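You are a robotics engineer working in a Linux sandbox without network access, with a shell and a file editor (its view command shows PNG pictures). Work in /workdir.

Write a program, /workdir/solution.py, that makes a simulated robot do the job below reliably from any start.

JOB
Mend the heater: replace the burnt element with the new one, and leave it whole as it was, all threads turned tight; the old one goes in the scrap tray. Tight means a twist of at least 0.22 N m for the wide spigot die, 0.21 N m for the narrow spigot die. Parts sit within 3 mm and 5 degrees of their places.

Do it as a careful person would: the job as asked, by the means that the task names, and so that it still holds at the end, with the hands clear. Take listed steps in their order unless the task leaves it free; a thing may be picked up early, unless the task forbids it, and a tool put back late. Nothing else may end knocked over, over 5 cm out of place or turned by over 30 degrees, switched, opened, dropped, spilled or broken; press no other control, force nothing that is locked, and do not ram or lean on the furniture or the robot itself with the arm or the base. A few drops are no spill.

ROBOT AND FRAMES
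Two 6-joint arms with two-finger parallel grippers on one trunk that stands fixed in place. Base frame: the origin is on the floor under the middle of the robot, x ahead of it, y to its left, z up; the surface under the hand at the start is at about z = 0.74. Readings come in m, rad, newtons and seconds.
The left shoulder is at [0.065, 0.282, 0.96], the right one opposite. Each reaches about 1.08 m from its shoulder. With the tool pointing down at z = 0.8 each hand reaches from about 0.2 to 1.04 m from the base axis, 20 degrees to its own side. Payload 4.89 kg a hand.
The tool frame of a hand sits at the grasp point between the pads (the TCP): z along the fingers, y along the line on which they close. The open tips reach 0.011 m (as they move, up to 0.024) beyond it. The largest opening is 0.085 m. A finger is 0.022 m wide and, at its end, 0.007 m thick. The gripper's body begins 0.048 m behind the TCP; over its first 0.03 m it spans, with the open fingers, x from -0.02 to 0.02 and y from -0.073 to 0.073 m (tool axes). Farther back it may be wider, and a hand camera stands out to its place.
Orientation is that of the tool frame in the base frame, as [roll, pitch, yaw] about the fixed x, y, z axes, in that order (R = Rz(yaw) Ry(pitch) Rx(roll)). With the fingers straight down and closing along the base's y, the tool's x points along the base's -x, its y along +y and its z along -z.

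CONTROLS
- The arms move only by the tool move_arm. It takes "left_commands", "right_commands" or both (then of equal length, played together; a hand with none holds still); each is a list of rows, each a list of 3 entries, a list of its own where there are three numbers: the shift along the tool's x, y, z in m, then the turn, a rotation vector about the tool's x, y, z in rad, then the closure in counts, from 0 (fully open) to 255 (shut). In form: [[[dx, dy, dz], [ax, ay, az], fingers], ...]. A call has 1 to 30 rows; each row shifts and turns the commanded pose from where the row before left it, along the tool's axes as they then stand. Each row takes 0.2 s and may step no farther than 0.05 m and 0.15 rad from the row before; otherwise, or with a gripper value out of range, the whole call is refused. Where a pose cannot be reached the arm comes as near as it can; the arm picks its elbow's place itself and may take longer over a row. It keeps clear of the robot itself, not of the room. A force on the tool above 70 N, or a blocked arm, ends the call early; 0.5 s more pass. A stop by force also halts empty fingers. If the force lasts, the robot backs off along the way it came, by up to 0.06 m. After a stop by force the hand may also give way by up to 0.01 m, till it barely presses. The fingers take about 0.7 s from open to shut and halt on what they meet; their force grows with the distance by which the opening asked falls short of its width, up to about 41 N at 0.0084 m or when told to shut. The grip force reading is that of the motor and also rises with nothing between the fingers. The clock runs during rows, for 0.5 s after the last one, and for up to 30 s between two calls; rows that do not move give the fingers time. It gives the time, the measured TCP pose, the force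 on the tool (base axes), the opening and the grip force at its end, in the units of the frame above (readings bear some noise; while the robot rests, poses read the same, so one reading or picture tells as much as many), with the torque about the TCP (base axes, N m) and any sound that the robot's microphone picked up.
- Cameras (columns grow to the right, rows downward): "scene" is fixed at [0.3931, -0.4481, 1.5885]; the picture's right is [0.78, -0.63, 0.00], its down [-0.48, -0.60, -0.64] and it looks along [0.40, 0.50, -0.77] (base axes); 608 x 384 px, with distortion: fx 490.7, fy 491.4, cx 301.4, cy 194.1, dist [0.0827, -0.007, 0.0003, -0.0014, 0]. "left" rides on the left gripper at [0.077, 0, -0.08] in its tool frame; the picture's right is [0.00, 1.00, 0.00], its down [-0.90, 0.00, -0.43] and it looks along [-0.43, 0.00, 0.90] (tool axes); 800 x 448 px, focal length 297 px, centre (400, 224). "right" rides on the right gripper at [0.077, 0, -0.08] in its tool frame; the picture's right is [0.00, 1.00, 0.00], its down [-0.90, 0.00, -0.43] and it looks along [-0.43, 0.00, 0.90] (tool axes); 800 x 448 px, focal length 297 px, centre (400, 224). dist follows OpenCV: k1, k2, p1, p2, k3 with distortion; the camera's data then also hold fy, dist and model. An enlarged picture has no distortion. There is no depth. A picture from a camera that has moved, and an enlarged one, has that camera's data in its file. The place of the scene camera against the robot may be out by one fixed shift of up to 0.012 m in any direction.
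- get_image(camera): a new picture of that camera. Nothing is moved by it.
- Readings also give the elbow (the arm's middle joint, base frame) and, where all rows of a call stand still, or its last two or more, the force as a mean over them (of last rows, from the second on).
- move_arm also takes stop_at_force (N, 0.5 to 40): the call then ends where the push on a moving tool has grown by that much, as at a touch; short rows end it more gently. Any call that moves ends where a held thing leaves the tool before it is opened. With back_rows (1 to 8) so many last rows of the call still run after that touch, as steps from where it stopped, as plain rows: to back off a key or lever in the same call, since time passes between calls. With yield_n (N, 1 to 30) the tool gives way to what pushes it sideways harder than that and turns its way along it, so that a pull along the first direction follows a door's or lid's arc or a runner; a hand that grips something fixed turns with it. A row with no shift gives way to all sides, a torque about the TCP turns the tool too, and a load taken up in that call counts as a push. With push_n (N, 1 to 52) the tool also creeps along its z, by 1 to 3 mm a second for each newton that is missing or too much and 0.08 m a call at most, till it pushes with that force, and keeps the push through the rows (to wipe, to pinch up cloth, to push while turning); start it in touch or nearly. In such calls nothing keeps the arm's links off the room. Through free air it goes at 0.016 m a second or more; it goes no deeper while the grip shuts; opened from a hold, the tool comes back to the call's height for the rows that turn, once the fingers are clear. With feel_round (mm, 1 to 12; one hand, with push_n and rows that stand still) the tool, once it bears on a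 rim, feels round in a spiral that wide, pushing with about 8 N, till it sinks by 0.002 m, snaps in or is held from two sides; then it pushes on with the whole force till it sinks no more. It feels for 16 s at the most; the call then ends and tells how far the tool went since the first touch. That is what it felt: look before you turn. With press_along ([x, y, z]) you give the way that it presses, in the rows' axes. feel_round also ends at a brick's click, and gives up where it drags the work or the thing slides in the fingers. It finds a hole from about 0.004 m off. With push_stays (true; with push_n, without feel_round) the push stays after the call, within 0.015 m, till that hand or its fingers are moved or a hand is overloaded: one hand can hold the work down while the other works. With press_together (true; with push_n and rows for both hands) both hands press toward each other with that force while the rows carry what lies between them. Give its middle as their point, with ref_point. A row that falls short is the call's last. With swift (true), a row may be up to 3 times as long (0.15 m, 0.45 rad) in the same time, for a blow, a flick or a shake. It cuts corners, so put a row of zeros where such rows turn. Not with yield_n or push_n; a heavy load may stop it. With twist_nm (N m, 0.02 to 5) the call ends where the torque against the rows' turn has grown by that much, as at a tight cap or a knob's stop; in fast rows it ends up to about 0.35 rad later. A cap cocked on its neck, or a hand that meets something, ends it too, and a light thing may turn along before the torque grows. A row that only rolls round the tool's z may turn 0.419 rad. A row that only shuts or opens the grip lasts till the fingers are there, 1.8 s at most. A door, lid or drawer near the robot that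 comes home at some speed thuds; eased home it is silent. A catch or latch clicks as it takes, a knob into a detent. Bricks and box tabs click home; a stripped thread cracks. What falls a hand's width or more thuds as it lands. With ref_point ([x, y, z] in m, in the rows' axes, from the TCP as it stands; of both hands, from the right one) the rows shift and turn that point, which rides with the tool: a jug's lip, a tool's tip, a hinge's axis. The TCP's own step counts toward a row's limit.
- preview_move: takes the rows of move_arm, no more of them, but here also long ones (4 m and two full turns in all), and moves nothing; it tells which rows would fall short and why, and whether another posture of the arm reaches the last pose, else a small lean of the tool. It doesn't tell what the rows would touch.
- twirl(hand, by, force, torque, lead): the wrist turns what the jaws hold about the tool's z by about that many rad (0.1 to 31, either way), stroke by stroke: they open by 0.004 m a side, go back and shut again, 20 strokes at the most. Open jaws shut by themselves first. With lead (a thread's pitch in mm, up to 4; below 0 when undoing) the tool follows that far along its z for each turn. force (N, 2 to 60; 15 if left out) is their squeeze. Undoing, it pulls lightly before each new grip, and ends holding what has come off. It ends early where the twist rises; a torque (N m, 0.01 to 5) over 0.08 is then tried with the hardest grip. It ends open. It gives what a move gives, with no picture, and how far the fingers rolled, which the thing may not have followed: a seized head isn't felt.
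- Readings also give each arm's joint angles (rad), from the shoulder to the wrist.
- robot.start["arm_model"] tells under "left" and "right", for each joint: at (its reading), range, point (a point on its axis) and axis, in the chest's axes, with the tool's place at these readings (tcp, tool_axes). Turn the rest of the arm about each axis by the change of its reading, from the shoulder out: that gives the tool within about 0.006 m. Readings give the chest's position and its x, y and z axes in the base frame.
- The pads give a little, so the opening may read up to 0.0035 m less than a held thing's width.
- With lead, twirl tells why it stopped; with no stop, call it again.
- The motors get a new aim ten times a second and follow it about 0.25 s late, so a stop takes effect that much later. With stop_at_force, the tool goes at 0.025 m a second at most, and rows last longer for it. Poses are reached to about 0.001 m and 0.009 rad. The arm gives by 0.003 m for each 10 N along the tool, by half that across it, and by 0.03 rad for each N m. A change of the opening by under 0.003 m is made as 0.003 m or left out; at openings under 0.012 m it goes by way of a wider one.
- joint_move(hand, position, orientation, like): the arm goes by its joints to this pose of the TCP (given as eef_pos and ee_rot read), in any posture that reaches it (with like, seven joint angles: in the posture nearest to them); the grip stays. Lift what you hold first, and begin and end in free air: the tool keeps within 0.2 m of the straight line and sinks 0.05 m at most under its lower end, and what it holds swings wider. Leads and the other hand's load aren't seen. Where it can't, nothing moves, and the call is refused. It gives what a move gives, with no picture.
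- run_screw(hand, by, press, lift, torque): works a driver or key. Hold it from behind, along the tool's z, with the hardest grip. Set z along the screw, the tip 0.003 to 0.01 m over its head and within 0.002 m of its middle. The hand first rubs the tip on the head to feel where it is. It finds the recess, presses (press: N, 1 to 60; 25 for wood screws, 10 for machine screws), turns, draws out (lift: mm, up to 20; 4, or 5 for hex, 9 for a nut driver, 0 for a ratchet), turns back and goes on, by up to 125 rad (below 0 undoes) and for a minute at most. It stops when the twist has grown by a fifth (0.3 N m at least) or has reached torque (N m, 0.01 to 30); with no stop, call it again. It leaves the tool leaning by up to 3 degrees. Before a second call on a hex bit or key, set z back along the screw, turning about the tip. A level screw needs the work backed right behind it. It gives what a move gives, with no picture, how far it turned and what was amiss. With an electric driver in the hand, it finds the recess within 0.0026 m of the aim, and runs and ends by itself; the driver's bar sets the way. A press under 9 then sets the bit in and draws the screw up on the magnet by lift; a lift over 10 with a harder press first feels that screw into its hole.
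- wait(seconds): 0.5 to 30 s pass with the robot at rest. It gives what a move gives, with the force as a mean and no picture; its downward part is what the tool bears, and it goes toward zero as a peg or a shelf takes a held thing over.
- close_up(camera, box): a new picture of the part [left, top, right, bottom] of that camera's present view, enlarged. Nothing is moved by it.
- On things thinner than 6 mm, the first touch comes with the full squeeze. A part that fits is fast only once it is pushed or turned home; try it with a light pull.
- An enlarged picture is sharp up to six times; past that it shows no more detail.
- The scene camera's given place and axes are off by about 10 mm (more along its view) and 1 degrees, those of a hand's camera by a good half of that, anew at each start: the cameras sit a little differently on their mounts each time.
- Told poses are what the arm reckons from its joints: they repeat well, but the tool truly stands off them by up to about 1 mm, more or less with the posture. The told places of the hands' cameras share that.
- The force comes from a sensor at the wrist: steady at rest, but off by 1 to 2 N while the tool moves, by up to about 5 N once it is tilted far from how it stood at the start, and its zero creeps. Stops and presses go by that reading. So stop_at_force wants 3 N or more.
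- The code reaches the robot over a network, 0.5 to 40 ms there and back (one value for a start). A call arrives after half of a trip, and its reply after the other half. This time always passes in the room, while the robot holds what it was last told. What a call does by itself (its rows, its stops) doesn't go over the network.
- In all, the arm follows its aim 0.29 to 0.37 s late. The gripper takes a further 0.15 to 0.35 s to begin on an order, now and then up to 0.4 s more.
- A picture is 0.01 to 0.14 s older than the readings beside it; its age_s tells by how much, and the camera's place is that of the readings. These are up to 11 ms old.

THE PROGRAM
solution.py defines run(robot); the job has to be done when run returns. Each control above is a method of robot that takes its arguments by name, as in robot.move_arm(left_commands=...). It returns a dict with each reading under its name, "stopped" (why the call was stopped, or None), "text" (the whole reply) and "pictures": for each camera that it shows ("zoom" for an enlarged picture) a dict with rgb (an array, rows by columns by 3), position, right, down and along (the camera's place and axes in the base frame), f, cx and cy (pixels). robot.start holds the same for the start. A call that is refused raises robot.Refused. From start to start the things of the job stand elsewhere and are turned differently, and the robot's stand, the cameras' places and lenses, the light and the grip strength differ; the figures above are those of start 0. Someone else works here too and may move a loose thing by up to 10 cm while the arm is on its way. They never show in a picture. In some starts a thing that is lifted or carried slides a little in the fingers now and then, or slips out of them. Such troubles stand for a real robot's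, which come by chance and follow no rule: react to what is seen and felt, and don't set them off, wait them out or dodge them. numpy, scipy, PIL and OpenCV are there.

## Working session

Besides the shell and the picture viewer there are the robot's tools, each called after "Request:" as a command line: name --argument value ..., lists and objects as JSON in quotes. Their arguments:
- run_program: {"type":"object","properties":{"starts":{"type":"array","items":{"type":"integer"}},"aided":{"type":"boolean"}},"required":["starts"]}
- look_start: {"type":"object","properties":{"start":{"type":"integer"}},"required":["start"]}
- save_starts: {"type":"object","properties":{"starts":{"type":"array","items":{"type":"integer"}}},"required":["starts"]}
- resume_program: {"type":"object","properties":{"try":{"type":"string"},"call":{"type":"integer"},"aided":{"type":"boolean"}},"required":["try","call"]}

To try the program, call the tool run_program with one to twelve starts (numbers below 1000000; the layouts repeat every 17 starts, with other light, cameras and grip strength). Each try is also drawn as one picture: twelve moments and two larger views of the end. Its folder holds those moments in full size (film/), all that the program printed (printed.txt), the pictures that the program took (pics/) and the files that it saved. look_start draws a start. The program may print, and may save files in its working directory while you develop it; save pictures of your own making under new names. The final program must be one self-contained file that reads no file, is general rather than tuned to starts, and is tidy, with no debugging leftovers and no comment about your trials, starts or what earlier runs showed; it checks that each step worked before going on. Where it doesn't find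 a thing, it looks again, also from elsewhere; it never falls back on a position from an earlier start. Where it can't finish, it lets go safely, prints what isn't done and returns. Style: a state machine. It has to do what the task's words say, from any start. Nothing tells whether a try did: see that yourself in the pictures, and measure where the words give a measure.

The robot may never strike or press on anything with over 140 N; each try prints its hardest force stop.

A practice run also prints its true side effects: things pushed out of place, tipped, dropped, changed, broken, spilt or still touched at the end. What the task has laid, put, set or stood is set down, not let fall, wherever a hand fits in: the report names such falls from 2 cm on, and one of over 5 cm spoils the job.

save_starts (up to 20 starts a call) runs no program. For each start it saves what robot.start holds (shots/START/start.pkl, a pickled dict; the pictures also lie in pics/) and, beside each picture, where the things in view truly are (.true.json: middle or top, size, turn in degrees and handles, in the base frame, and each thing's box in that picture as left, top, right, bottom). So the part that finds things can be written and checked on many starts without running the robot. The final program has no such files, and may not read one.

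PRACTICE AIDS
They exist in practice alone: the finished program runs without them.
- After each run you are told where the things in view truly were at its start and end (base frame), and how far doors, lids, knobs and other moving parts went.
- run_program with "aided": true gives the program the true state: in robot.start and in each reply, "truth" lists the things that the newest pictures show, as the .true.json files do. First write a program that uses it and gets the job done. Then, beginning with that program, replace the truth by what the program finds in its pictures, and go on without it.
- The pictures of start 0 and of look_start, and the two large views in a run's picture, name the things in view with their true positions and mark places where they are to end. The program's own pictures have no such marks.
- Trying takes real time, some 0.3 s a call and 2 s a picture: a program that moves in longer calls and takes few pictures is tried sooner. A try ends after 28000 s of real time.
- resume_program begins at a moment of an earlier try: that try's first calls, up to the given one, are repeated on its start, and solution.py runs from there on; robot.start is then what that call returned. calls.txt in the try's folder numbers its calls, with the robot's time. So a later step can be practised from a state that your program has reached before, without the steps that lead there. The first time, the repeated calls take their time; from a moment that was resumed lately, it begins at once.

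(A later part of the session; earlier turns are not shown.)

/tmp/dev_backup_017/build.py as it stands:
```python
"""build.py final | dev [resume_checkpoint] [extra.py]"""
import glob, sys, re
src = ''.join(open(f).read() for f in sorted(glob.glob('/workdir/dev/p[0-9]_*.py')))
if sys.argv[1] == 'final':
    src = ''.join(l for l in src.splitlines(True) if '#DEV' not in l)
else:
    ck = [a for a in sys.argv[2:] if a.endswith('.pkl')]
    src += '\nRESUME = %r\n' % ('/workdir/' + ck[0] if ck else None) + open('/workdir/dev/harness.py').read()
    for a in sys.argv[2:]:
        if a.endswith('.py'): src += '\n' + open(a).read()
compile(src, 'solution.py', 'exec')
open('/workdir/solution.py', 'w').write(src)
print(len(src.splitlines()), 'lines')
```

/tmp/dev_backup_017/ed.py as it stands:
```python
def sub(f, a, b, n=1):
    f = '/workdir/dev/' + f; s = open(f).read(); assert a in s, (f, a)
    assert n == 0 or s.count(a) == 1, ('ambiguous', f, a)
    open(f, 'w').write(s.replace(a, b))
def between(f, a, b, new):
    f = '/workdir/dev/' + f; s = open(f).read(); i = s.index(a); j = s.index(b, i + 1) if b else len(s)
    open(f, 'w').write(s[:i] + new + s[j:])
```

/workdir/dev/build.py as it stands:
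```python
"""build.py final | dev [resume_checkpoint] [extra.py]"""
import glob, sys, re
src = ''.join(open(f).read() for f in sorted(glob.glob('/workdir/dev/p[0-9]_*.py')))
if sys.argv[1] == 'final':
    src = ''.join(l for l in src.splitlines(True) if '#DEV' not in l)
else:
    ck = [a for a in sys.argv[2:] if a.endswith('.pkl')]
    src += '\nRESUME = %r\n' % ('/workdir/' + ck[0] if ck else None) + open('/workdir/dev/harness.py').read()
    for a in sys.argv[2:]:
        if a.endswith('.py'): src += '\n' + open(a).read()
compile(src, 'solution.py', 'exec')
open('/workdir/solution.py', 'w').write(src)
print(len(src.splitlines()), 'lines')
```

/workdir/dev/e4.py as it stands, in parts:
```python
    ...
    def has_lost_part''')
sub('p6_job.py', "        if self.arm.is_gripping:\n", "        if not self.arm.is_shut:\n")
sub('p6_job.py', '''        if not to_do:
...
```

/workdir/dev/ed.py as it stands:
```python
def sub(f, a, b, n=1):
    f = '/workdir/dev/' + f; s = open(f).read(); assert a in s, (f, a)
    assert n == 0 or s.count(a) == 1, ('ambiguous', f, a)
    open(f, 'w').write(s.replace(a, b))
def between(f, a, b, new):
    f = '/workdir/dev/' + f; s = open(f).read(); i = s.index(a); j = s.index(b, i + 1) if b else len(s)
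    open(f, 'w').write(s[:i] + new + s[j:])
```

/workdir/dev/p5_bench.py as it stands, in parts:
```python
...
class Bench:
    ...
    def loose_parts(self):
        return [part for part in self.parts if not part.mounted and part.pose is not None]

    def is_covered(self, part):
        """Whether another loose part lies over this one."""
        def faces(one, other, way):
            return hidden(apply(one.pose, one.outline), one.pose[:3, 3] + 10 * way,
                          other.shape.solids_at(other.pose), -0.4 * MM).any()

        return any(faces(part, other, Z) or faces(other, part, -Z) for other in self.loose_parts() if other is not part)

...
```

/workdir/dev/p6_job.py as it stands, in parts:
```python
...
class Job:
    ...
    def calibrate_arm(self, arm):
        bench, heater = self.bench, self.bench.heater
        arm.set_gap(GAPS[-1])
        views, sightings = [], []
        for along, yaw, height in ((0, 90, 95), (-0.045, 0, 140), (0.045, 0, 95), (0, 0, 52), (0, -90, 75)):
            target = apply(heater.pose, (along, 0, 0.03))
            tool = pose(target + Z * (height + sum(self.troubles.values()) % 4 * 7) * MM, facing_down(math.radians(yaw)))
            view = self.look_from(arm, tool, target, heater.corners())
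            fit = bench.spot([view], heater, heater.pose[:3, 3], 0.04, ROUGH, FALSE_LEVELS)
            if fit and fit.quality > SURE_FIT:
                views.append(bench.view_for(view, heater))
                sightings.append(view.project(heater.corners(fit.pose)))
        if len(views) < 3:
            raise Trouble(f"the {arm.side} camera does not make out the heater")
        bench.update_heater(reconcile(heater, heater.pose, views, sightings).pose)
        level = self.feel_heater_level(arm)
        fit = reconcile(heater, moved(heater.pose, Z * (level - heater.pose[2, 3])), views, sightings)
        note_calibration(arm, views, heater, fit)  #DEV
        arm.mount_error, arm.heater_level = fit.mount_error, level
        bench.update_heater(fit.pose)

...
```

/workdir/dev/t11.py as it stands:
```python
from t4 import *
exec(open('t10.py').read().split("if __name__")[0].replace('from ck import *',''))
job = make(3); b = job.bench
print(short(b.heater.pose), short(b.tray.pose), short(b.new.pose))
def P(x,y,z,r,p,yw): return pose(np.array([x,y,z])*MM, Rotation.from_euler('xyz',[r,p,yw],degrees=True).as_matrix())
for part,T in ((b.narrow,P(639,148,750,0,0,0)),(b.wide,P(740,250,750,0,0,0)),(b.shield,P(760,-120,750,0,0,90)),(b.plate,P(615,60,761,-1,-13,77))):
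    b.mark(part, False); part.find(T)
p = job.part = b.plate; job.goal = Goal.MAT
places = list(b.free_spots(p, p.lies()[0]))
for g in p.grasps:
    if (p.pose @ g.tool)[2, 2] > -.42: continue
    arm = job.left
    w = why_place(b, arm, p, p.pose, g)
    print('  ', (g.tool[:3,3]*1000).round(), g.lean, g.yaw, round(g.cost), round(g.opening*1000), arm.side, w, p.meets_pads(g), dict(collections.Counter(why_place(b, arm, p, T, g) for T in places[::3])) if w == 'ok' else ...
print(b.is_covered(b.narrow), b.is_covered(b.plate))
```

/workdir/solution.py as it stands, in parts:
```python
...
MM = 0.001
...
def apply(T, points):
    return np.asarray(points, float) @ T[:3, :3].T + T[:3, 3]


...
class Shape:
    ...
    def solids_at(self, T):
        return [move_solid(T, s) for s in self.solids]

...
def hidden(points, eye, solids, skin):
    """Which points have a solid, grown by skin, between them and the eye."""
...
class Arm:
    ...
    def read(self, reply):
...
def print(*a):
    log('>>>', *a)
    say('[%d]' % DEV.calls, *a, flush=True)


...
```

```bash
cd /workdir/dev && OMP_NUM_THREADS=1 python3 t11.py | tail -1; sed -n 311,366p ../runs/025_start309/log.txt | grep -v "q0.[0-4]" | cut -c1-150
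```

```text
True True
[372 t597 r1425] MAKE_ROOM flat plate MAT left
[372 t597 r1425] PUSH flat plate MAT left
[378 t630 r1486] FIND_FALLEN flat plate MAT left
      truth flat plate half [0.618, 0.107, 0.772] -101.0 13 [0.75, 0.795]
      truth narrow spigot die [0.638, 0.171, 0.765] -98.0 0 [0.75, 0.78]
      fit p81 flat plate    ASKEW      q0.59 s0.85 (618.1 82.8 751.6 | 0.2 -10.0 78.0) d=[  -1.5    1.5    1.4    5.9 -174.8   33.8] col=[188 190 182]
      fit p82 flat plate    ASKEW      q0.87 s1.00 (613.4 86.1 762.8 | 6.3 -12.8 79.0) d=[  -1.4   -0.4   12.6  108.5 -224.2   -2.1] col=[237 241 239]
      fit p83,84 flat plate    ASKEW      q0.94 s1.00 (614.7 86.0 761.6 | -1.6 -13.3 79.0) d=[  -0.1   -1.4   -1.  -137.8   -9.2    1.4] col=[221 225 
      fit p87,88 wide die      LEVEL      q0.74 s1.00 (579.8 249.1 750.0 | 0.0 0.0 -0.0) d=[ 0.1 -0.  -0.2  0.1  0.  -0. ] col=[200 155  73]
      fit p87,88 wide die      ASKEW      q0.74 s1.00 (579.8 249.2 749.9 | 0.1 0.0 -0.0) d=[ 0.2 -0.  -0.6  1.7  0.3 -0. ] col=[200 155  73]
[395 t653 r1524] TAKE_STOCK flat plate MAT left
[395 t653 r1524] CHOOSE flat plate MAT left
[395 t653 r1524] PLAN flat plate MAT left
[395 t653 r1542] MAKE_ROOM flat plate MAT left
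[395 t653 r1546] AIM wide die MAT left
      fit p89,90 wide die      LEVEL      q0.73 s0.96 (579.7 249.3 750.2 | 0.0 0.0 -0.0) d=[-0.1  0.2 -0.   0.   0.2 -0. ] col=[176 134  59]
      fit p89,90 wide die      ASKEW      q0.72 s0.96 (579.7 249.3 750.1 | 0.0 0.1 -0.0) d=[-0.1  0.2  0.1  0.2  1.7 -0. ] col=[176 134  59]
[400 t668 r1560] TAKE wide die MAT left
      fit p91 wide die      BETWEEN_PADS q0.70 s1.00 (580.0 249.2 749.9 | -0.0 0.0 -0.0) d=[ 0.3 -0.1 -0.3 -0.5  0.6  0. ] col=[118  87  44]
      fit p91 wide die      ASKEW      q0.70 s1.00 (580.0 249.2 749.8 | -0.1 0.2 -0.0) d=[ 0.3 -0.2 -0.4 -2.2  3.8  0. ] col=[118  87  44]
      fit p92 wide die      BETWEEN_PADS q0.81 s0.80 (580.7 248.7 749.8 | -0.0 0.0 -0.0) d=[ 1.  -0.7 -0.4 -0.5  0.7 -0. ] col=[94 72 40]
[411 t680 r1577] LIFT wide die MAT left
      free? 1.6
      truth wide spigot die [0.58, 0.249, 0.8] -175.0 0 [0.785, 0.815]
      fit p93 wide die      IN_GRIP    q0.78 s0.81 (580.1 248.7 785.1 | -0.0 0.1 -0.0) d=[-0.4 -0.1 -0.1 -0.2  0.9  0. ] col=[102  79  43]
      fit p93 wide die      SLID       q0.78 s0.80 (580.0 248.7 785.0 | -0.1 0.3 0.0) d=[-0.4 -0.1 -0.1 -0.8  3.7  0.1] col=[102  79  43]
[414 t683 r1584] SET_DOWN wide die MAT left
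      truth wide spigot die [0.58, 0.28, 0.8] -175.0 0 [0.785, 0.815]
      fit p94 wide die      IN_GRIP    q0.79 s0.80 (580.1 279.9 784.9 | -0.0 0.1 -0.0) d=[ 0.3 -0.  -0.   0.   0.2 -0. ] col=[97 74 41]
      fit p94 wide die      SLID       q0.78 s0.80 (580.1 279.9 784.8 | -0.0 0.2 -0.0) d=[ 0.3  0.  -0.1  0.   2.6 -0.1] col=[97 74 41]
[422 t694 r1601] VERIFY wide die MAT left
      truth wide spigot die [0.58, 0.28, 0.765] -175.0 0 [0.75, 0.78]
      fit p95,96 wide die      LEVEL      q0.72 s0.96 (579.7 279.7 750.3 | 0.0 0.0 -0.0) d=[ 0.2  0.   0.1  0.   0.  -0. ] col=[200 152  67]
      fit p95,96 wide die      ASKEW      q0.72 s0.96 (579.7 279.7 750.3 | -0.0 0.0 -0.0) d=[ 0.2  0.   0.1 -0.1  0.2 -0. ] col=[200 152  67]
[426 t697 r1607] TAKE_STOCK wide die MAT left
[426 t697 r1607] CHOOSE wide die MAT left
[426 t697 r1607] PLAN narrow die MAT left
[426 t697 r1628] MAKE_ROOM narrow die MAT left
[426 t697 r1628] PUSH narrow die MAT left
>>> PUSH: no hand can get at the narrow die
[426 t697 r1685] RECOVER narrow die MAT left
[429 t731 r1708] TAKE_STOCK narrow die MAT left
```

```bash
cd /workdir/dev && python3 - <<'E'
from ed import *
between('p5_bench.py', '    def is_covered(self, part):', '    def neighbours', '''    def is_covered(self, part):
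        """Whether another loose part lies over this one."""
        def blocks(other, one, way):
            points = apply(one.pose, one.outline) + 5 * MM * way
            return hidden(points, points[0] + 10 * way, other.shape.solids_at(other.pose), -0.4 * MM).any()

        return any(blocks(other, part, Z) or blocks(part, other, -Z)
                   for other in self.loose_parts() if other is not part)

''')
E
OMP_NUM_THREADS=1 python3 t11.py | tail -1; cd .. && python3 dev/build.py final && awk 'length > 120 {print FILENAME": "FNR": "length}' solution.py; python3 -m pyflakes solution.py 2>&1 | head; python3 - <<'E'
import re,ast
src=open('/workdir/solution.py').read()
t=ast.parse(src)
names=set()
for n in ast.walk(t):
    if isinstance(n,(ast.FunctionDef,ast.ClassDef)): names.add(n.name)
for n in t.body:
    if isinstance(n,ast.Assign):
        for x in ast.walk(n.targets[0]):
            if isinstance(x,ast.Name): names.add(x.id)
for n in ast.walk(t):
    if isinstance(n,ast.Attribute) and isinstance(n.ctx,ast.Store): names.add(n.attr)
for n in sorted(names):
    c=len(re.findall(r'\b'+n+r'\b',src))
    if c<2: print(n,c)
E
```

```text
True False
2087 lines
solution.py: 1547: 121
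python3.13: No module named pyflakes
aim 1
calibrate 1
choose 1
find_fallen 1
find_leaflet 1
give_up 1
lift 1
make_room 1
plan 1
recover 1
screw 1
set_down 1
survey 1
take_stock 1
tighten 1
unclip 1
unscrew 1
verify 1
```

```bash
cd /workdir/dev && python3 - <<'E'
from ed import *
sub('p6_job.py', '''        views, sightings = [], []
        for along,''', '''        views, sightings = [], []
        for_a_change = sum(self.troubles.values()) % 4 * 7
        for along,''')
sub('p6_job.py', '''(height + sum(self.troubles.values()) % 4 * 7) * MM''', '''(height + for_a_change) * MM''')
E
cd .. && python3 dev/build.py dev; rm -rf runs/03[012]_*/v runs/02[6-9]_*/v; df -h /workdir | tail -1
```

```text
2228 lines
/dev/vda        252G   15G   67G  18% /
```

Request:
run_program --starts '[112,113,114,115,116,117,118,119,120,121,122,123]'

```text
start 112: the program ran to its end; ended at 1049 s after 652 calls; force stops 0; side effects: none; picture: runs/033_start112/film.png
truly, at the start (base frame, m): element middle [0.994, -0.244, 0.757], turned 159.0 degrees; flat plate half middle [0.784, 0.063, 0.799], turned -90.0 degrees; perforated heat shield middle [0.784, -0.028, 0.799], turned -90.0 degrees; wide spigot die middle [0.784, 0.04, 0.819], turned -90.0 degrees; narrow spigot die middle [0.784, 0.106, 0.819], turned -90.0 degrees; scrap top [0.699, -0.203, 0.754], turned -90.0 degrees; scrap tray middle [0.699, -0.203, 0.762], turned -90.0 degrees; grooved plate half middle [0.784, 0.041, 0.797], turned -90.0 degrees
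truly, at the end (base frame, m): element middle [0.783, 0.047, 0.796], turned -91.0 degrees; flat plate half middle [0.783, 0.064, 0.799], turned -90.0 degrees; perforated heat shield middle [0.783, -0.028, 0.799], turned -91.0 degrees; wide spigot die middle [0.783, 0.04, 0.819], turned 156.0 degrees; narrow spigot die middle [0.784, 0.106, 0.819], turned 155.0 degrees; burnt element middle [0.701, -0.203, 0.764], turned -90.0 degrees; scrap top [0.699, -0.203, 0.754], turned -90.0 degrees; scrap tray middle [0.699, -0.203, 0.762], turned -90.0 degrees
[212] SET_DOWN: the heat shield has slipped out of the fingers
[652] The heater is mended.
[652] done: calls 652 sim 1049.4 real 1792

start 113: the program ran to its end; ended at 1008 s after 646 calls; force stops 0; side effects: none; picture: runs/033_start113/film.png
truly, at the start (base frame, m): element middle [0.791, -0.267, 0.76], turned -47.0 degrees; flat plate half middle [0.734, 0.013, 0.799], turned -90.0 degrees; perforated heat shield middle [0.734, -0.078, 0.799], turned -90.0 degrees; wide spigot die middle [0.734, -0.01, 0.819], turned -90.0 degrees; narrow spigot die middle [0.734, 0.056, 0.819], turned -90.0 degrees; scrap top [0.649, -0.253, 0.754], turned -90.0 degrees; scrap tray middle [0.649, -0.253, 0.762], turned -90.0 degrees; grooved plate half middle [0.734, -0.009, 0.797], turned -90.0 degrees; rework kit board middle [0.744, -0.008, 0.765], turned -90.0 degrees
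truly, at the end (base frame, m): element middle [0.734, -0.003, 0.796], turned -91.0 degrees; flat plate half middle [0.734, 0.014, 0.799], turned -91.0 degrees; perforated heat shield middle [0.733, -0.078, 0.799], turned -91.0 degrees; wide spigot die middle [0.734, -0.01, 0.819], turned 157.0 degrees; narrow spigot die middle [0.735, 0.056, 0.819], turned 156.0 degrees; burnt element middle [0.65, -0.253, 0.764], turned -90.0 degrees; scrap top [0.649, -0.253, 0.754], turned -90.0 degrees; scrap tray middle [0.649, -0.253, 0.762], turned -90.0 degrees
[308] TAKE: the new element does not sit right in the fingers
[439] AIM: the wide die is not where it was
[469] LIFT: the wide die has slipped out of the fingers
[646] The heater is mended.
[646] done: calls 646 sim 1008.2 real 1723

start 114: the program ran to its end; ended at 1148 s after 720 calls; force stops 0; side effects: none; picture: runs/033_start114/film.png
truly, at the start (base frame, m): element middle [0.91, -0.18, 0.76], turned -77.0 degrees; flat plate half middle [0.884, 0.063, 0.799], turned -90.0 degrees; perforated heat shield middle [0.884, -0.028, 0.799], turned -90.0 degrees; wide spigot die middle [0.884, 0.04, 0.819], turned -90.0 degrees; narrow spigot die middle [0.884, 0.106, 0.819], turned -90.0 degrees; scrap top [0.799, -0.203, 0.754], turned -90.0 degrees; scrap tray middle [0.799, -0.203, 0.762], turned -90.0 degrees
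truly, at the end (base frame, m): element middle [0.885, 0.048, 0.796], turned -89.0 degrees; flat plate half middle [0.884, 0.064, 0.799], turned -89.0 degrees; perforated heat shield middle [0.886, -0.027, 0.8], turned -89.0 degrees; wide spigot die middle [0.779, 0.085, 0.765], turned 163.0 degrees; narrow spigot die middle [0.824, 0.175, 0.765], turned 162.0 degrees; burnt element middle [0.8, -0.202, 0.764], turned -90.0 degrees; scrap top [0.799, -0.203, 0.754], turned -90.0 degrees; grooved plate half middle [0.885, 0.041, 0.797], turned -89.0 degrees; rework kit board middle [0.894, 0.042, 0.765], turned -90.0 degrees; scrap tray middle [0.799, -0.203, 0.762], turned -90.0 degrees; rework kit leaflet middle [1.175, 0.058, 0.873], turned -89.0 degrees
[400] CLIP: the right hand has no clear way
[483] CLIP: the right hand has no clear way
[564] CLIP: the right hand has no clear way
[642] CLIP: the right hand has no clear way
[720] CLIP: the right hand has no clear way
[720] done: calls 720 sim 1148.3 real 2171

start 115: the program ran to its end; ended at 890 s after 577 calls; force stops 0; side effects: none; picture: runs/033_start115/film.png
truly, at the start (base frame, m): element middle [0.775, -0.259, 0.76], turned -95.0 degrees; flat plate half middle [0.684, -0.037, 0.799], turned -90.0 degrees; perforated heat shield middle [0.684, -0.128, 0.799], turned -90.0 degrees; wide spigot die middle [0.684, -0.06, 0.819], turned -90.0 degrees; narrow spigot die middle [0.684, 0.006, 0.819], turned -90.0 degrees; burnt element middle [0.684, -0.052, 0.796], turned -90.0 degrees; scrap top [0.599, -0.303, 0.754], turned -90.0 degrees; scrap tray middle [0.599, -0.303, 0.762], turned -90.0 degrees; grooved plate half middle [0.684, -0.059, 0.797], turned -90.0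 degrees; rework kit board middle [0.694, -0.058, 0.765], turned -90.0 degrees
truly, at the end (base frame, m): element middle [0.683, -0.053, 0.796], turned -91.0 degrees; flat plate half middle [0.684, -0.036, 0.799], turned -91.0 degrees; perforated heat shield middle [0.683, -0.128, 0.799], turned -91.0 degrees; wide spigot die middle [0.684, -0.06, 0.819], turned 156.0 degrees; narrow spigot die middle [0.685, 0.006, 0.819], turned 158.0 degrees; burnt element middle [0.6, -0.302, 0.764], turned -90.0 degrees; scrap top [0.599, -0.303, 0.754], turned -90.0 degrees; scrap tray middle [0.599, -0.303, 0.762], turned -90.0 degrees; grooved plate half middle [0.684, -0.059, 0.797], turned -91.0 degrees; bolt tub middle [0.674, 0.644, 0.755], turned -90.0 degrees; rework kit board middle [0.694, -0.058, 0.765], turned -90.0 degrees
[577] The heater is mended.
[577] done: calls 577 sim 889.6 real 1493

start 116: the program ran to its end; ended at 927 s after 594 calls; force stops 0; side effects: none; picture: runs/033_start116/film.png
truly, at the start (base frame, m): element middle [0.908, -0.249, 0.76], turned 164.0 degrees; flat plate half middle [0.734, 0.063, 0.799], turned -90.0 degrees; perforated heat shield middle [0.734, -0.028, 0.799], turned -90.0 degrees; wide spigot die middle [0.734, 0.04, 0.819], turned -90.0 degrees; narrow spigot die middle [0.734, 0.106, 0.819], turned -90.0 degrees; scrap top [0.639, 0.058, 0.754], turned 98.0 degrees; scrap tray middle [0.639, 0.058, 0.762], turned 98.0 degrees; grooved plate half middle [0.734, 0.041, 0.797], turned -90.0 degrees; rework kit board middle [0.744, 0.042, 0.765], turned -90.0 degrees
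truly, at the end (base frame, m): element middle [0.733, 0.048, 0.796], turned -91.0 degrees; flat plate half middle [0.734, 0.063, 0.799], turned -91.0 degrees; perforated heat shield middle [0.732, -0.028, 0.799], turned -90.0 degrees; wide spigot die middle [0.733, 0.04, 0.819], turned 159.0 degrees; narrow spigot die middle [0.734, 0.106, 0.819], turned 160.0 degrees; burnt element middle [0.64, 0.059, 0.764], turned -82.0 degrees; scrap top [0.639, 0.058, 0.754], turned 98.0 degrees; scrap tray middle [0.639, 0.058, 0.762], turned 98.0 degrees
[228] SET_DOWN: the right hand was stopped on its way
[594] The heater is mended.
[594] done: calls 594 sim 927.0 real 1515

start 117: the program ran to its end; ended at 921 s after 577 calls; force stops 0; side effects: none; picture: runs/033_start117/film.png
truly, at the start (base frame, m): element middle [0.701, -0.263, 0.76], turned 78.0 degrees; flat plate half middle [0.634, 0.013, 0.799], turned -90.0 degrees; perforated heat shield middle [0.634, -0.078, 0.799], turned -90.0 degrees; wide spigot die middle [0.634, -0.01, 0.819], turned -90.0 degrees; narrow spigot die middle [0.634, 0.056, 0.819], turned -90.0 degrees; burnt element middle [0.634, -0.003, 0.796], turned -90.0 degrees; scrap top [0.549, -0.253, 0.754], turned -90.0 degrees; scrap tray middle [0.549, -0.253, 0.762], turned -90.0 degrees; grooved plate half middle [0.634, -0.009, 0.797], turned -90.0 degrees; rework kit board middle [0.644, -0.008, 0.765], turned -90.0 degrees
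truly, at the end (base frame, m): element middle [0.634, -0.003, 0.796], turned -91.0 degrees; flat plate half middle [0.634, 0.014, 0.799], turned -91.0 degrees; perforated heat shield middle [0.633, -0.078, 0.799], turned -91.0 degrees; wide spigot die middle [0.634, -0.01, 0.819], turned 154.0 degrees; narrow spigot die middle [0.635, 0.056, 0.819], turned 152.0 degrees; burnt element middle [0.55, -0.252, 0.764], turned -90.0 degrees; scrap top [0.549, -0.253, 0.754], turned -90.0 degrees; scrap tray middle [0.549, -0.253, 0.762], turned -90.0 degrees; bolt tub middle [0.624, 0.694, 0.755], turned -90.0 degrees; grooved plate half middle [0.634, -0.009, 0.797], turned -91.0 degrees
[577] The heater is mended.
[577] done: calls 577 sim 921.4 real 1556

start 118: the program ran to its end; ended at 938 s after 573 calls; force stops 0; side effects: none; picture: runs/033_start118/film.png
truly, at the start (base frame, m): element middle [0.727, -0.271, 0.76], turned -110.0 degrees; flat plate half middle [0.684, -0.037, 0.799], turned -90.0 degrees; perforated heat shield middle [0.684, -0.128, 0.799], turned -90.0 degrees; wide spigot die middle [0.684, -0.06, 0.819], turned -90.0 degrees; narrow spigot die middle [0.684, 0.006, 0.819], turned -90.0 degrees; burnt element middle [0.684, -0.053, 0.796], turned -90.0 degrees; scrap top [0.599, -0.303, 0.754], turned -90.0 degrees; grooved plate half middle [0.684, -0.059, 0.797], turned -90.0 degrees; scrap tray middle [0.599, -0.303, 0.762], turned -90.0 degrees; rework kit board middle [0.694, -0.058, 0.765], turned -90.0 degrees
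truly, at the end (base frame, m): element middle [0.683, -0.053, 0.796], turned -91.0 degrees; flat plate half middle [0.684, -0.038, 0.799], turned -91.0 degrees; perforated heat shield middle [0.682, -0.128, 0.799], turned -90.0 degrees; wide spigot die middle [0.684, -0.06, 0.819], turned 155.0 degrees; narrow spigot die middle [0.685, 0.006, 0.819], turned 155.0 degrees; burnt element middle [0.6, -0.303, 0.764], turned -90.0 degrees; scrap top [0.599, -0.303, 0.754], turned -90.0 degrees; scrap tray middle [0.599, -0.303, 0.762], turned -90.0 degrees; grooved plate half middle [0.684, -0.059, 0.797], turned -91.0 degrees; bolt tub middle [0.674, 0.644, 0.755], turned -90.0 degrees
[573] The heater is mended.
[573] done: calls 573 sim 938.4 real 1574

start 119: the program ran to its end; ended at 879 s after 584 calls; force stops 0; side effects: none; picture: runs/033_start119/film.png
truly, at the start (base frame, m): element middle [0.849, -0.273, 0.76], turned 107.0 degrees; flat plate half middle [0.784, 0.063, 0.799], turned -90.0 degrees; perforated heat shield middle [0.784, -0.028, 0.799], turned -90.0 degrees; wide spigot die middle [0.784, 0.04, 0.819], turned -90.0 degrees; narrow spigot die middle [0.784, 0.106, 0.819], turned -90.0 degrees; scrap top [0.699, -0.203, 0.754], turned -90.0 degrees; scrap tray middle [0.699, -0.203, 0.762], turned -90.0 degrees; grooved plate half middle [0.784, 0.041, 0.797], turned -90.0 degrees
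truly, at the end (base frame, m): element middle [0.783, 0.048, 0.796], turned -91.0 degrees; flat plate half middle [0.784, 0.063, 0.799], turned -91.0 degrees; perforated heat shield middle [0.782, -0.027, 0.799], turned -91.0 degrees; wide spigot die middle [0.784, 0.041, 0.819], turned 157.0 degrees; narrow spigot die middle [0.785, 0.107, 0.819], turned 156.0 degrees; burnt element middle [0.699, -0.202, 0.764], turned -90.0 degrees; scrap top [0.699, -0.203, 0.754], turned -90.0 degrees; scrap tray middle [0.699, -0.203, 0.762], turned -90.0 degrees
[584] The heater is mended.
[584] done: calls 584 sim 878.8 real 1419

start 120: the program ran to its end; ended at 1010 s after 677 calls; force stops 0; side effects: none; picture: runs/033_start120/film.png
truly, at the start (base frame, m): element middle [0.747, -0.241, 0.76], turned 87.0 degrees; flat plate half middle [0.684, 0.063, 0.799], turned -90.0 degrees; perforated heat shield middle [0.684, -0.028, 0.799], turned -90.0 degrees; wide spigot die middle [0.684, 0.04, 0.819], turned -90.0 degrees; narrow spigot die middle [0.684, 0.106, 0.819], turned -90.0 degrees; burnt element middle [0.684, 0.047, 0.796], turned -90.0 degrees; scrap top [0.599, -0.203, 0.754], turned -90.0 degrees; grooved plate half middle [0.684, 0.041, 0.797], turned -90.0 degrees; rework kit board middle [0.694, 0.042, 0.765], turned -90.0 degrees; scrap tray middle [0.599, -0.203, 0.762], turned -90.0 degrees; rework kit leaflet middle [0.977, 0.079, 0.873], turned -90.0 degrees
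truly, at the end (base frame, m): element middle [0.683, 0.048, 0.796], turned -91.0 degrees; flat plate half middle [0.683, 0.062, 0.799], turned -91.0 degrees; perforated heat shield middle [0.682, -0.028, 0.799], turned -91.0 degrees; wide spigot die middle [0.684, 0.04, 0.819], turned 158.0 degrees; narrow spigot die middle [0.685, 0.106, 0.819], turned 158.0 degrees; burnt element middle [0.6, -0.202, 0.764], turned -90.0 degrees; scrap top [0.599, -0.203, 0.754], turned -90.0 degrees; scrap tray middle [0.599, -0.203, 0.762], turned -90.0 degrees; grooved plate half middle [0.684, 0.041, 0.797], turned -91.0 degrees
[339] VERIFY: the new element does not sit on its seat
[677] The heater is mended.
[677] done: calls 677 sim 1009.6 real 1956

start 121: the program ran to its end; ended at 951 s after 594 calls; force stops 0; side effects: none; picture: runs/033_start121/film.png
truly, at the start (base frame, m): element middle [0.84, -0.266, 0.757], turned 126.0 degrees; flat plate half middle [0.634, 0.063, 0.799], turned -90.0 degrees; perforated heat shield middle [0.634, -0.028, 0.799], turned -90.0 degrees; wide spigot die middle [0.634, 0.04, 0.819], turned -90.0 degrees; narrow spigot die middle [0.634, 0.106, 0.819], turned -90.0 degrees; burnt element middle [0.634, 0.048, 0.796], turned -90.0 degrees; scrap top [0.549, -0.203, 0.754], turned -90.0 degrees; scrap tray middle [0.549, -0.203, 0.762], turned -90.0 degrees; grooved plate half middle [0.634, 0.041, 0.797], turned -90.0 degrees; rework kit board middle [0.644, 0.042, 0.765], turned -90.0 degrees
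truly, at the end (base frame, m): element middle [0.634, 0.048, 0.796], turned -91.0 degrees; flat plate half middle [0.634, 0.063, 0.799], turned -91.0 degrees; perforated heat shield middle [0.633, -0.028, 0.799], turned -90.0 degrees; wide spigot die middle [0.634, 0.04, 0.819], turned 158.0 degrees; narrow spigot die middle [0.635, 0.106, 0.819], turned 154.0 degrees; burnt element middle [0.55, -0.201, 0.764], turned -90.0 degrees; scrap top [0.549, -0.203, 0.754], turned -90.0 degrees; scrap tray middle [0.549, -0.203, 0.762], turned -90.0 degrees; grooved plate half middle [0.634, 0.041, 0.797], turned -91.0 degrees; rework kit board middle [0.644, 0.042, 0.765], turned -90.0 degrees
[302] AIM: the new element cannot be taken as planned
[594] The heater is mended.
[594] done: calls 594 sim 950.7 real 1625

start 122: the program ran to its end; ended at 1040 s after 622 calls; force stops 0; side effects: none; picture: runs/033_start122/film.png
truly, at the start (base frame, m): element middle [0.794, -0.267, 0.76], turned 70.0 degrees; flat plate half middle [0.684, 0.063, 0.799], turned -90.0 degrees; perforated heat shield middle [0.684, -0.028, 0.799], turned -90.0 degrees; wide spigot die middle [0.684, 0.04, 0.819], turned -90.0 degrees; narrow spigot die middle [0.684, 0.106, 0.819], turned -90.0 degrees; burnt element middle [0.684, 0.048, 0.796], turned -90.0 degrees; scrap top [0.599, -0.203, 0.754], turned -90.0 degrees; scrap tray middle [0.599, -0.203, 0.762], turned -90.0 degrees; grooved plate half middle [0.684, 0.041, 0.797], turned -90.0 degrees; rework kit board middle [0.694, 0.042, 0.765], turned -90.0 degrees; rework kit leaflet middle [0.972, 0.069, 0.873], turned -89.0 degrees
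truly, at the end (base frame, m): element middle [0.683, 0.047, 0.796], turned -91.0 degrees; flat plate half middle [0.683, 0.062, 0.799], turned -91.0 degrees; perforated heat shield middle [0.682, -0.028, 0.799], turned -91.0 degrees; wide spigot die middle [0.684, 0.04, 0.819], turned 155.0 degrees; narrow spigot die middle [0.685, 0.106, 0.819], turned -30.0 degrees; burnt element middle [0.6, -0.202, 0.764], turned -90.0 degrees; scrap top [0.599, -0.203, 0.754], turned -90.0 degrees; scrap tray middle [0.599, -0.203, 0.762], turned -90.0 degrees; grooved plate half middle [0.684, 0.041, 0.797], turned -91.0 degrees
[364] SEAT: the flat plate does not go onto its seat
[622] The heater is mended.
[622] done: calls 622 sim 1040.2 real 1798

start 123: the program ran to its end; ended at 934 s after 603 calls; force stops 0; side effects: none; picture: runs/033_start123/film.png
truly, at the start (base frame, m): element middle [0.883, -0.26, 0.76], turned 36.0 degrees; flat plate half middle [0.734, 0.063, 0.799], turned -90.0 degrees; perforated heat shield middle [0.734, -0.028, 0.799], turned -90.0 degrees; wide spigot die middle [0.734, 0.04, 0.819], turned -90.0 degrees; narrow spigot die middle [0.734, 0.106, 0.819], turned -90.0 degrees; burnt element middle [0.734, 0.048, 0.796], turned -90.0 degrees; scrap top [0.649, -0.203, 0.754], turned -90.0 degrees; scrap tray middle [0.649, -0.203, 0.762], turned -90.0 degrees; grooved plate half middle [0.734, 0.041, 0.797], turned -90.0 degrees; rework kit board middle [0.744, 0.042, 0.765], turned -90.0 degrees
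truly, at the end (base frame, m): element middle [0.734, 0.048, 0.796], turned -91.0 degrees; flat plate half middle [0.734, 0.063, 0.799], turned -91.0 degrees; perforated heat shield middle [0.732, -0.028, 0.799], turned -91.0 degrees; wide spigot die middle [0.734, 0.04, 0.819], turned 153.0 degrees; narrow spigot die middle [0.735, 0.106, 0.819], turned 159.0 degrees; burnt element middle [0.65, -0.203, 0.764], turned -90.0 degrees; scrap top [0.649, -0.203, 0.754], turned -90.0 degrees; scrap tray middle [0.649, -0.203, 0.762], turned -90.0 degrees
[505] LIFT: the narrow die has slipped out of the fingers
[603] The heater is mended.
[603] done: calls 603 sim 934.4 real 1549
```

```bash
cd /workdir && cat dev/lg.py dev/tight.py; python3 dev/tight.py 033 2>&1 | tail -30; python3 dev/lg.py 033_start114 370 420
```

```text
"""lg.py run from to [minq]  - log between calls"""
import sys, re
run, a, b = sys.argv[1], int(sys.argv[2]), int(sys.argv[3]); minq = float(sys.argv[4]) if len(sys.argv) > 4 else 0.3
on = False
for l in open('/workdir/runs/%s/log.txt' % run):
    m = re.match(r'\[(\d+) ', l)
    if m: on = a <= int(m[1]) <= b
    m = re.search(r' q(\d\.\d\d) ', l)
    if on and not (m and float(m[1]) < minq): print(re.sub(r' +', ' ', l.rstrip())[:230])
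import sys, re, glob
for f in sorted(sum([glob.glob('/workdir/runs/%s_start*/log.txt' % p) for p in sys.argv[1:]], [])):
    cur = None
    for l in open(f):
        m = re.match(r'\[(\d+) \S+ \S+ (\w+) (\w+)', l)
        if m:
            if cur: print(*cur)
            cur = [f.split('/')[3][-3:], m[1], m[3][0]] if m[2] == 'TIGHTEN' else None
        w = l.split()
        if cur and w[0] == 'tighten':
            if len(cur) == 3: cur.append('w%s:' % w[1])
            cur.append(round(float(w[2]) * 100))
112 538 w w-1.229: 1 22 28 26 35
112 615 n w-1.333: 1 18 23 27 25 24 26 21 26 24 28 30 32 34
113 541 w w-1.159: -1 21 29 29 36
113 615 n w-1.264: -1 16 19 23 27 21 25 27 31 31 36
115 466 w w-1.08: -4 13 4 3 5 25 32 35
115 546 n w-1.168: 6 15 20 24 25 28 29 28 32 33 34
116 488 w w-1.227: 2 18 25 30 32 35
116 563 n w-1.318: 5 23 25 30 29 32 32 35
117 474 w w-1.103: 0 23 32 35
117 547 n w-1.201: -1 20 24 26 32 33 37
118 473 w w-1.077: 2 23 34
118 545 n w-1.169: 1 22 27 27 27 32 33 34
119 473 w w-1.253: -1 23 32 37
119 549 n w-1.344: -1 16 22 26 26 25 26 25 23 30 33 34
120 574 w w-1.197: 0 13 30 32 37
120 651 n w-1.304: 2 16 28 30 33 34
121 483 w w-1.178: -2 17 33 35
121 556 n w-1.295: -2 20 26 29 27 33 29 32 29 26 28 28 33 31 35
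122 512 w w-1.175: 1 22 31 36
122 594 n w1.838: -1 16 23 27 31 32 36
123 471 w w-1.213: -1 18 30 31 35
123 574 n w-1.321: 2 15 18 26 27 29 30 32 35
[371 t612 r1043] PLAN heat shield HEATER right
[371 t612 r1044] AIM heat shield HEATER right
 fit p70,71 heat shield LEVEL q0.77 s0.98 (780.5 -35.2 749.6 | 0.0 0.0 90.5) d=[-0.3 0. -0.9 0.1 0. -1.1] col=[124 144 144]
 fit p70,71 heat shield ASKEW q0.85 s0.98 (780.7 -35.9 748.9 | -0.0 0.8 90.4) d=[-1. -0.2 -1. -0.5 14. -2.1] col=[125 145 144]
[376 t617 r1050] TAKE heat shield HEATER right
 fit p72 heat shield BETWEEN_PADS q0.85 s1.00 (780.7 -35.6 749.7 | -0.0 0.7 90.5) d=[ 0.3 0. 0.8 -0.3 -1.2 1.2] col=[80 92 85]
 fit p73 heat shield BETWEEN_PADS q0.85 s0.90 (781.2 -35.5 750.1 | 0.0 0.8 90.6) d=[ 0.4 -0.5 1.2 0.4 -1. 1.9] col=[61 70 70]
[387 t630 r1062] LIFT heat shield HEATER right
 free? 0.6
 fit p74 heat shield IN_GRIP q0.79 s0.90 (781.0 -35.6 786.3 | 0.1 0.8 90.6) d=[ 0. -0.3 0.1 0.2 -1.3 0.8] col=[76 89 88]
 fit p74 heat shield SLID q0.79 s0.90 (780.8 -35.0 786.9 | 0.4 0.1 90.6) d=[ 0.6 -0.1 0.7 4.6 -12.9 0.6] col=[76 89 88]
[390 t634 r1067] SEAT heat shield HEATER right
 fit p75 heat shield IN_GRIP q0.75 s0.90 (885.7 -27.3 821.5 | -0.1 -0.2 91.0) d=[-0.1 0.1 0.1 0.2 -0.2 0.7] col=[61 71 68]
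 fit p75 heat shield SLID q0.73 s0.90 (885.6 -26.8 822.0 | 0.1 -0.8 91.0) d=[ 0.4 0.2 0.7 3.5 -11.5 1.1] col=[61 71 69]
 seat -0.8468 [-0.8 0.5 0.3]
[398 t650 r1091] CLIP heat shield HEATER right
>>> CLIP: the right hand has no clear way
[400 t652 r1094] RECOVER heat shield HEATER right
[402 t655 r1097] TAKE_STOCK heat shield HEATER right
[402 t655 r1097] CHOOSE heat shield HEATER right
[402 t655 r1097] PLAN heat shield MAT right
[402 t655 r1099] AIM heat shield MAT right
 fit p76 heater IN_FIXTURE q0.78 s1.00 (884.3 40.5 780.5 | 0.0 0.0 91.0) d=[-0.5 0.3 -0. 0. 0. -0.4] col=[192 199 199]
[405 t664 r1107] TAKE heat shield MAT right
[414 t676 r1118] UNCLIP heat shield MAT right
 pull [ 0.8855 -0.0289 0.8193] [-0.8 0.3 -1.6] 0.056
 pull [ 0.8854 -0.0286 0.8215] [-0.7 0.1 -1.5] 0.056
 pull [ 0.8857 -0.0285 0.8235] [-0.6 0.2 -1.2] 0.056
 pull [ 0.8849 -0.0288 0.8253] [-1. 0.1 -2. ] 0.056
```

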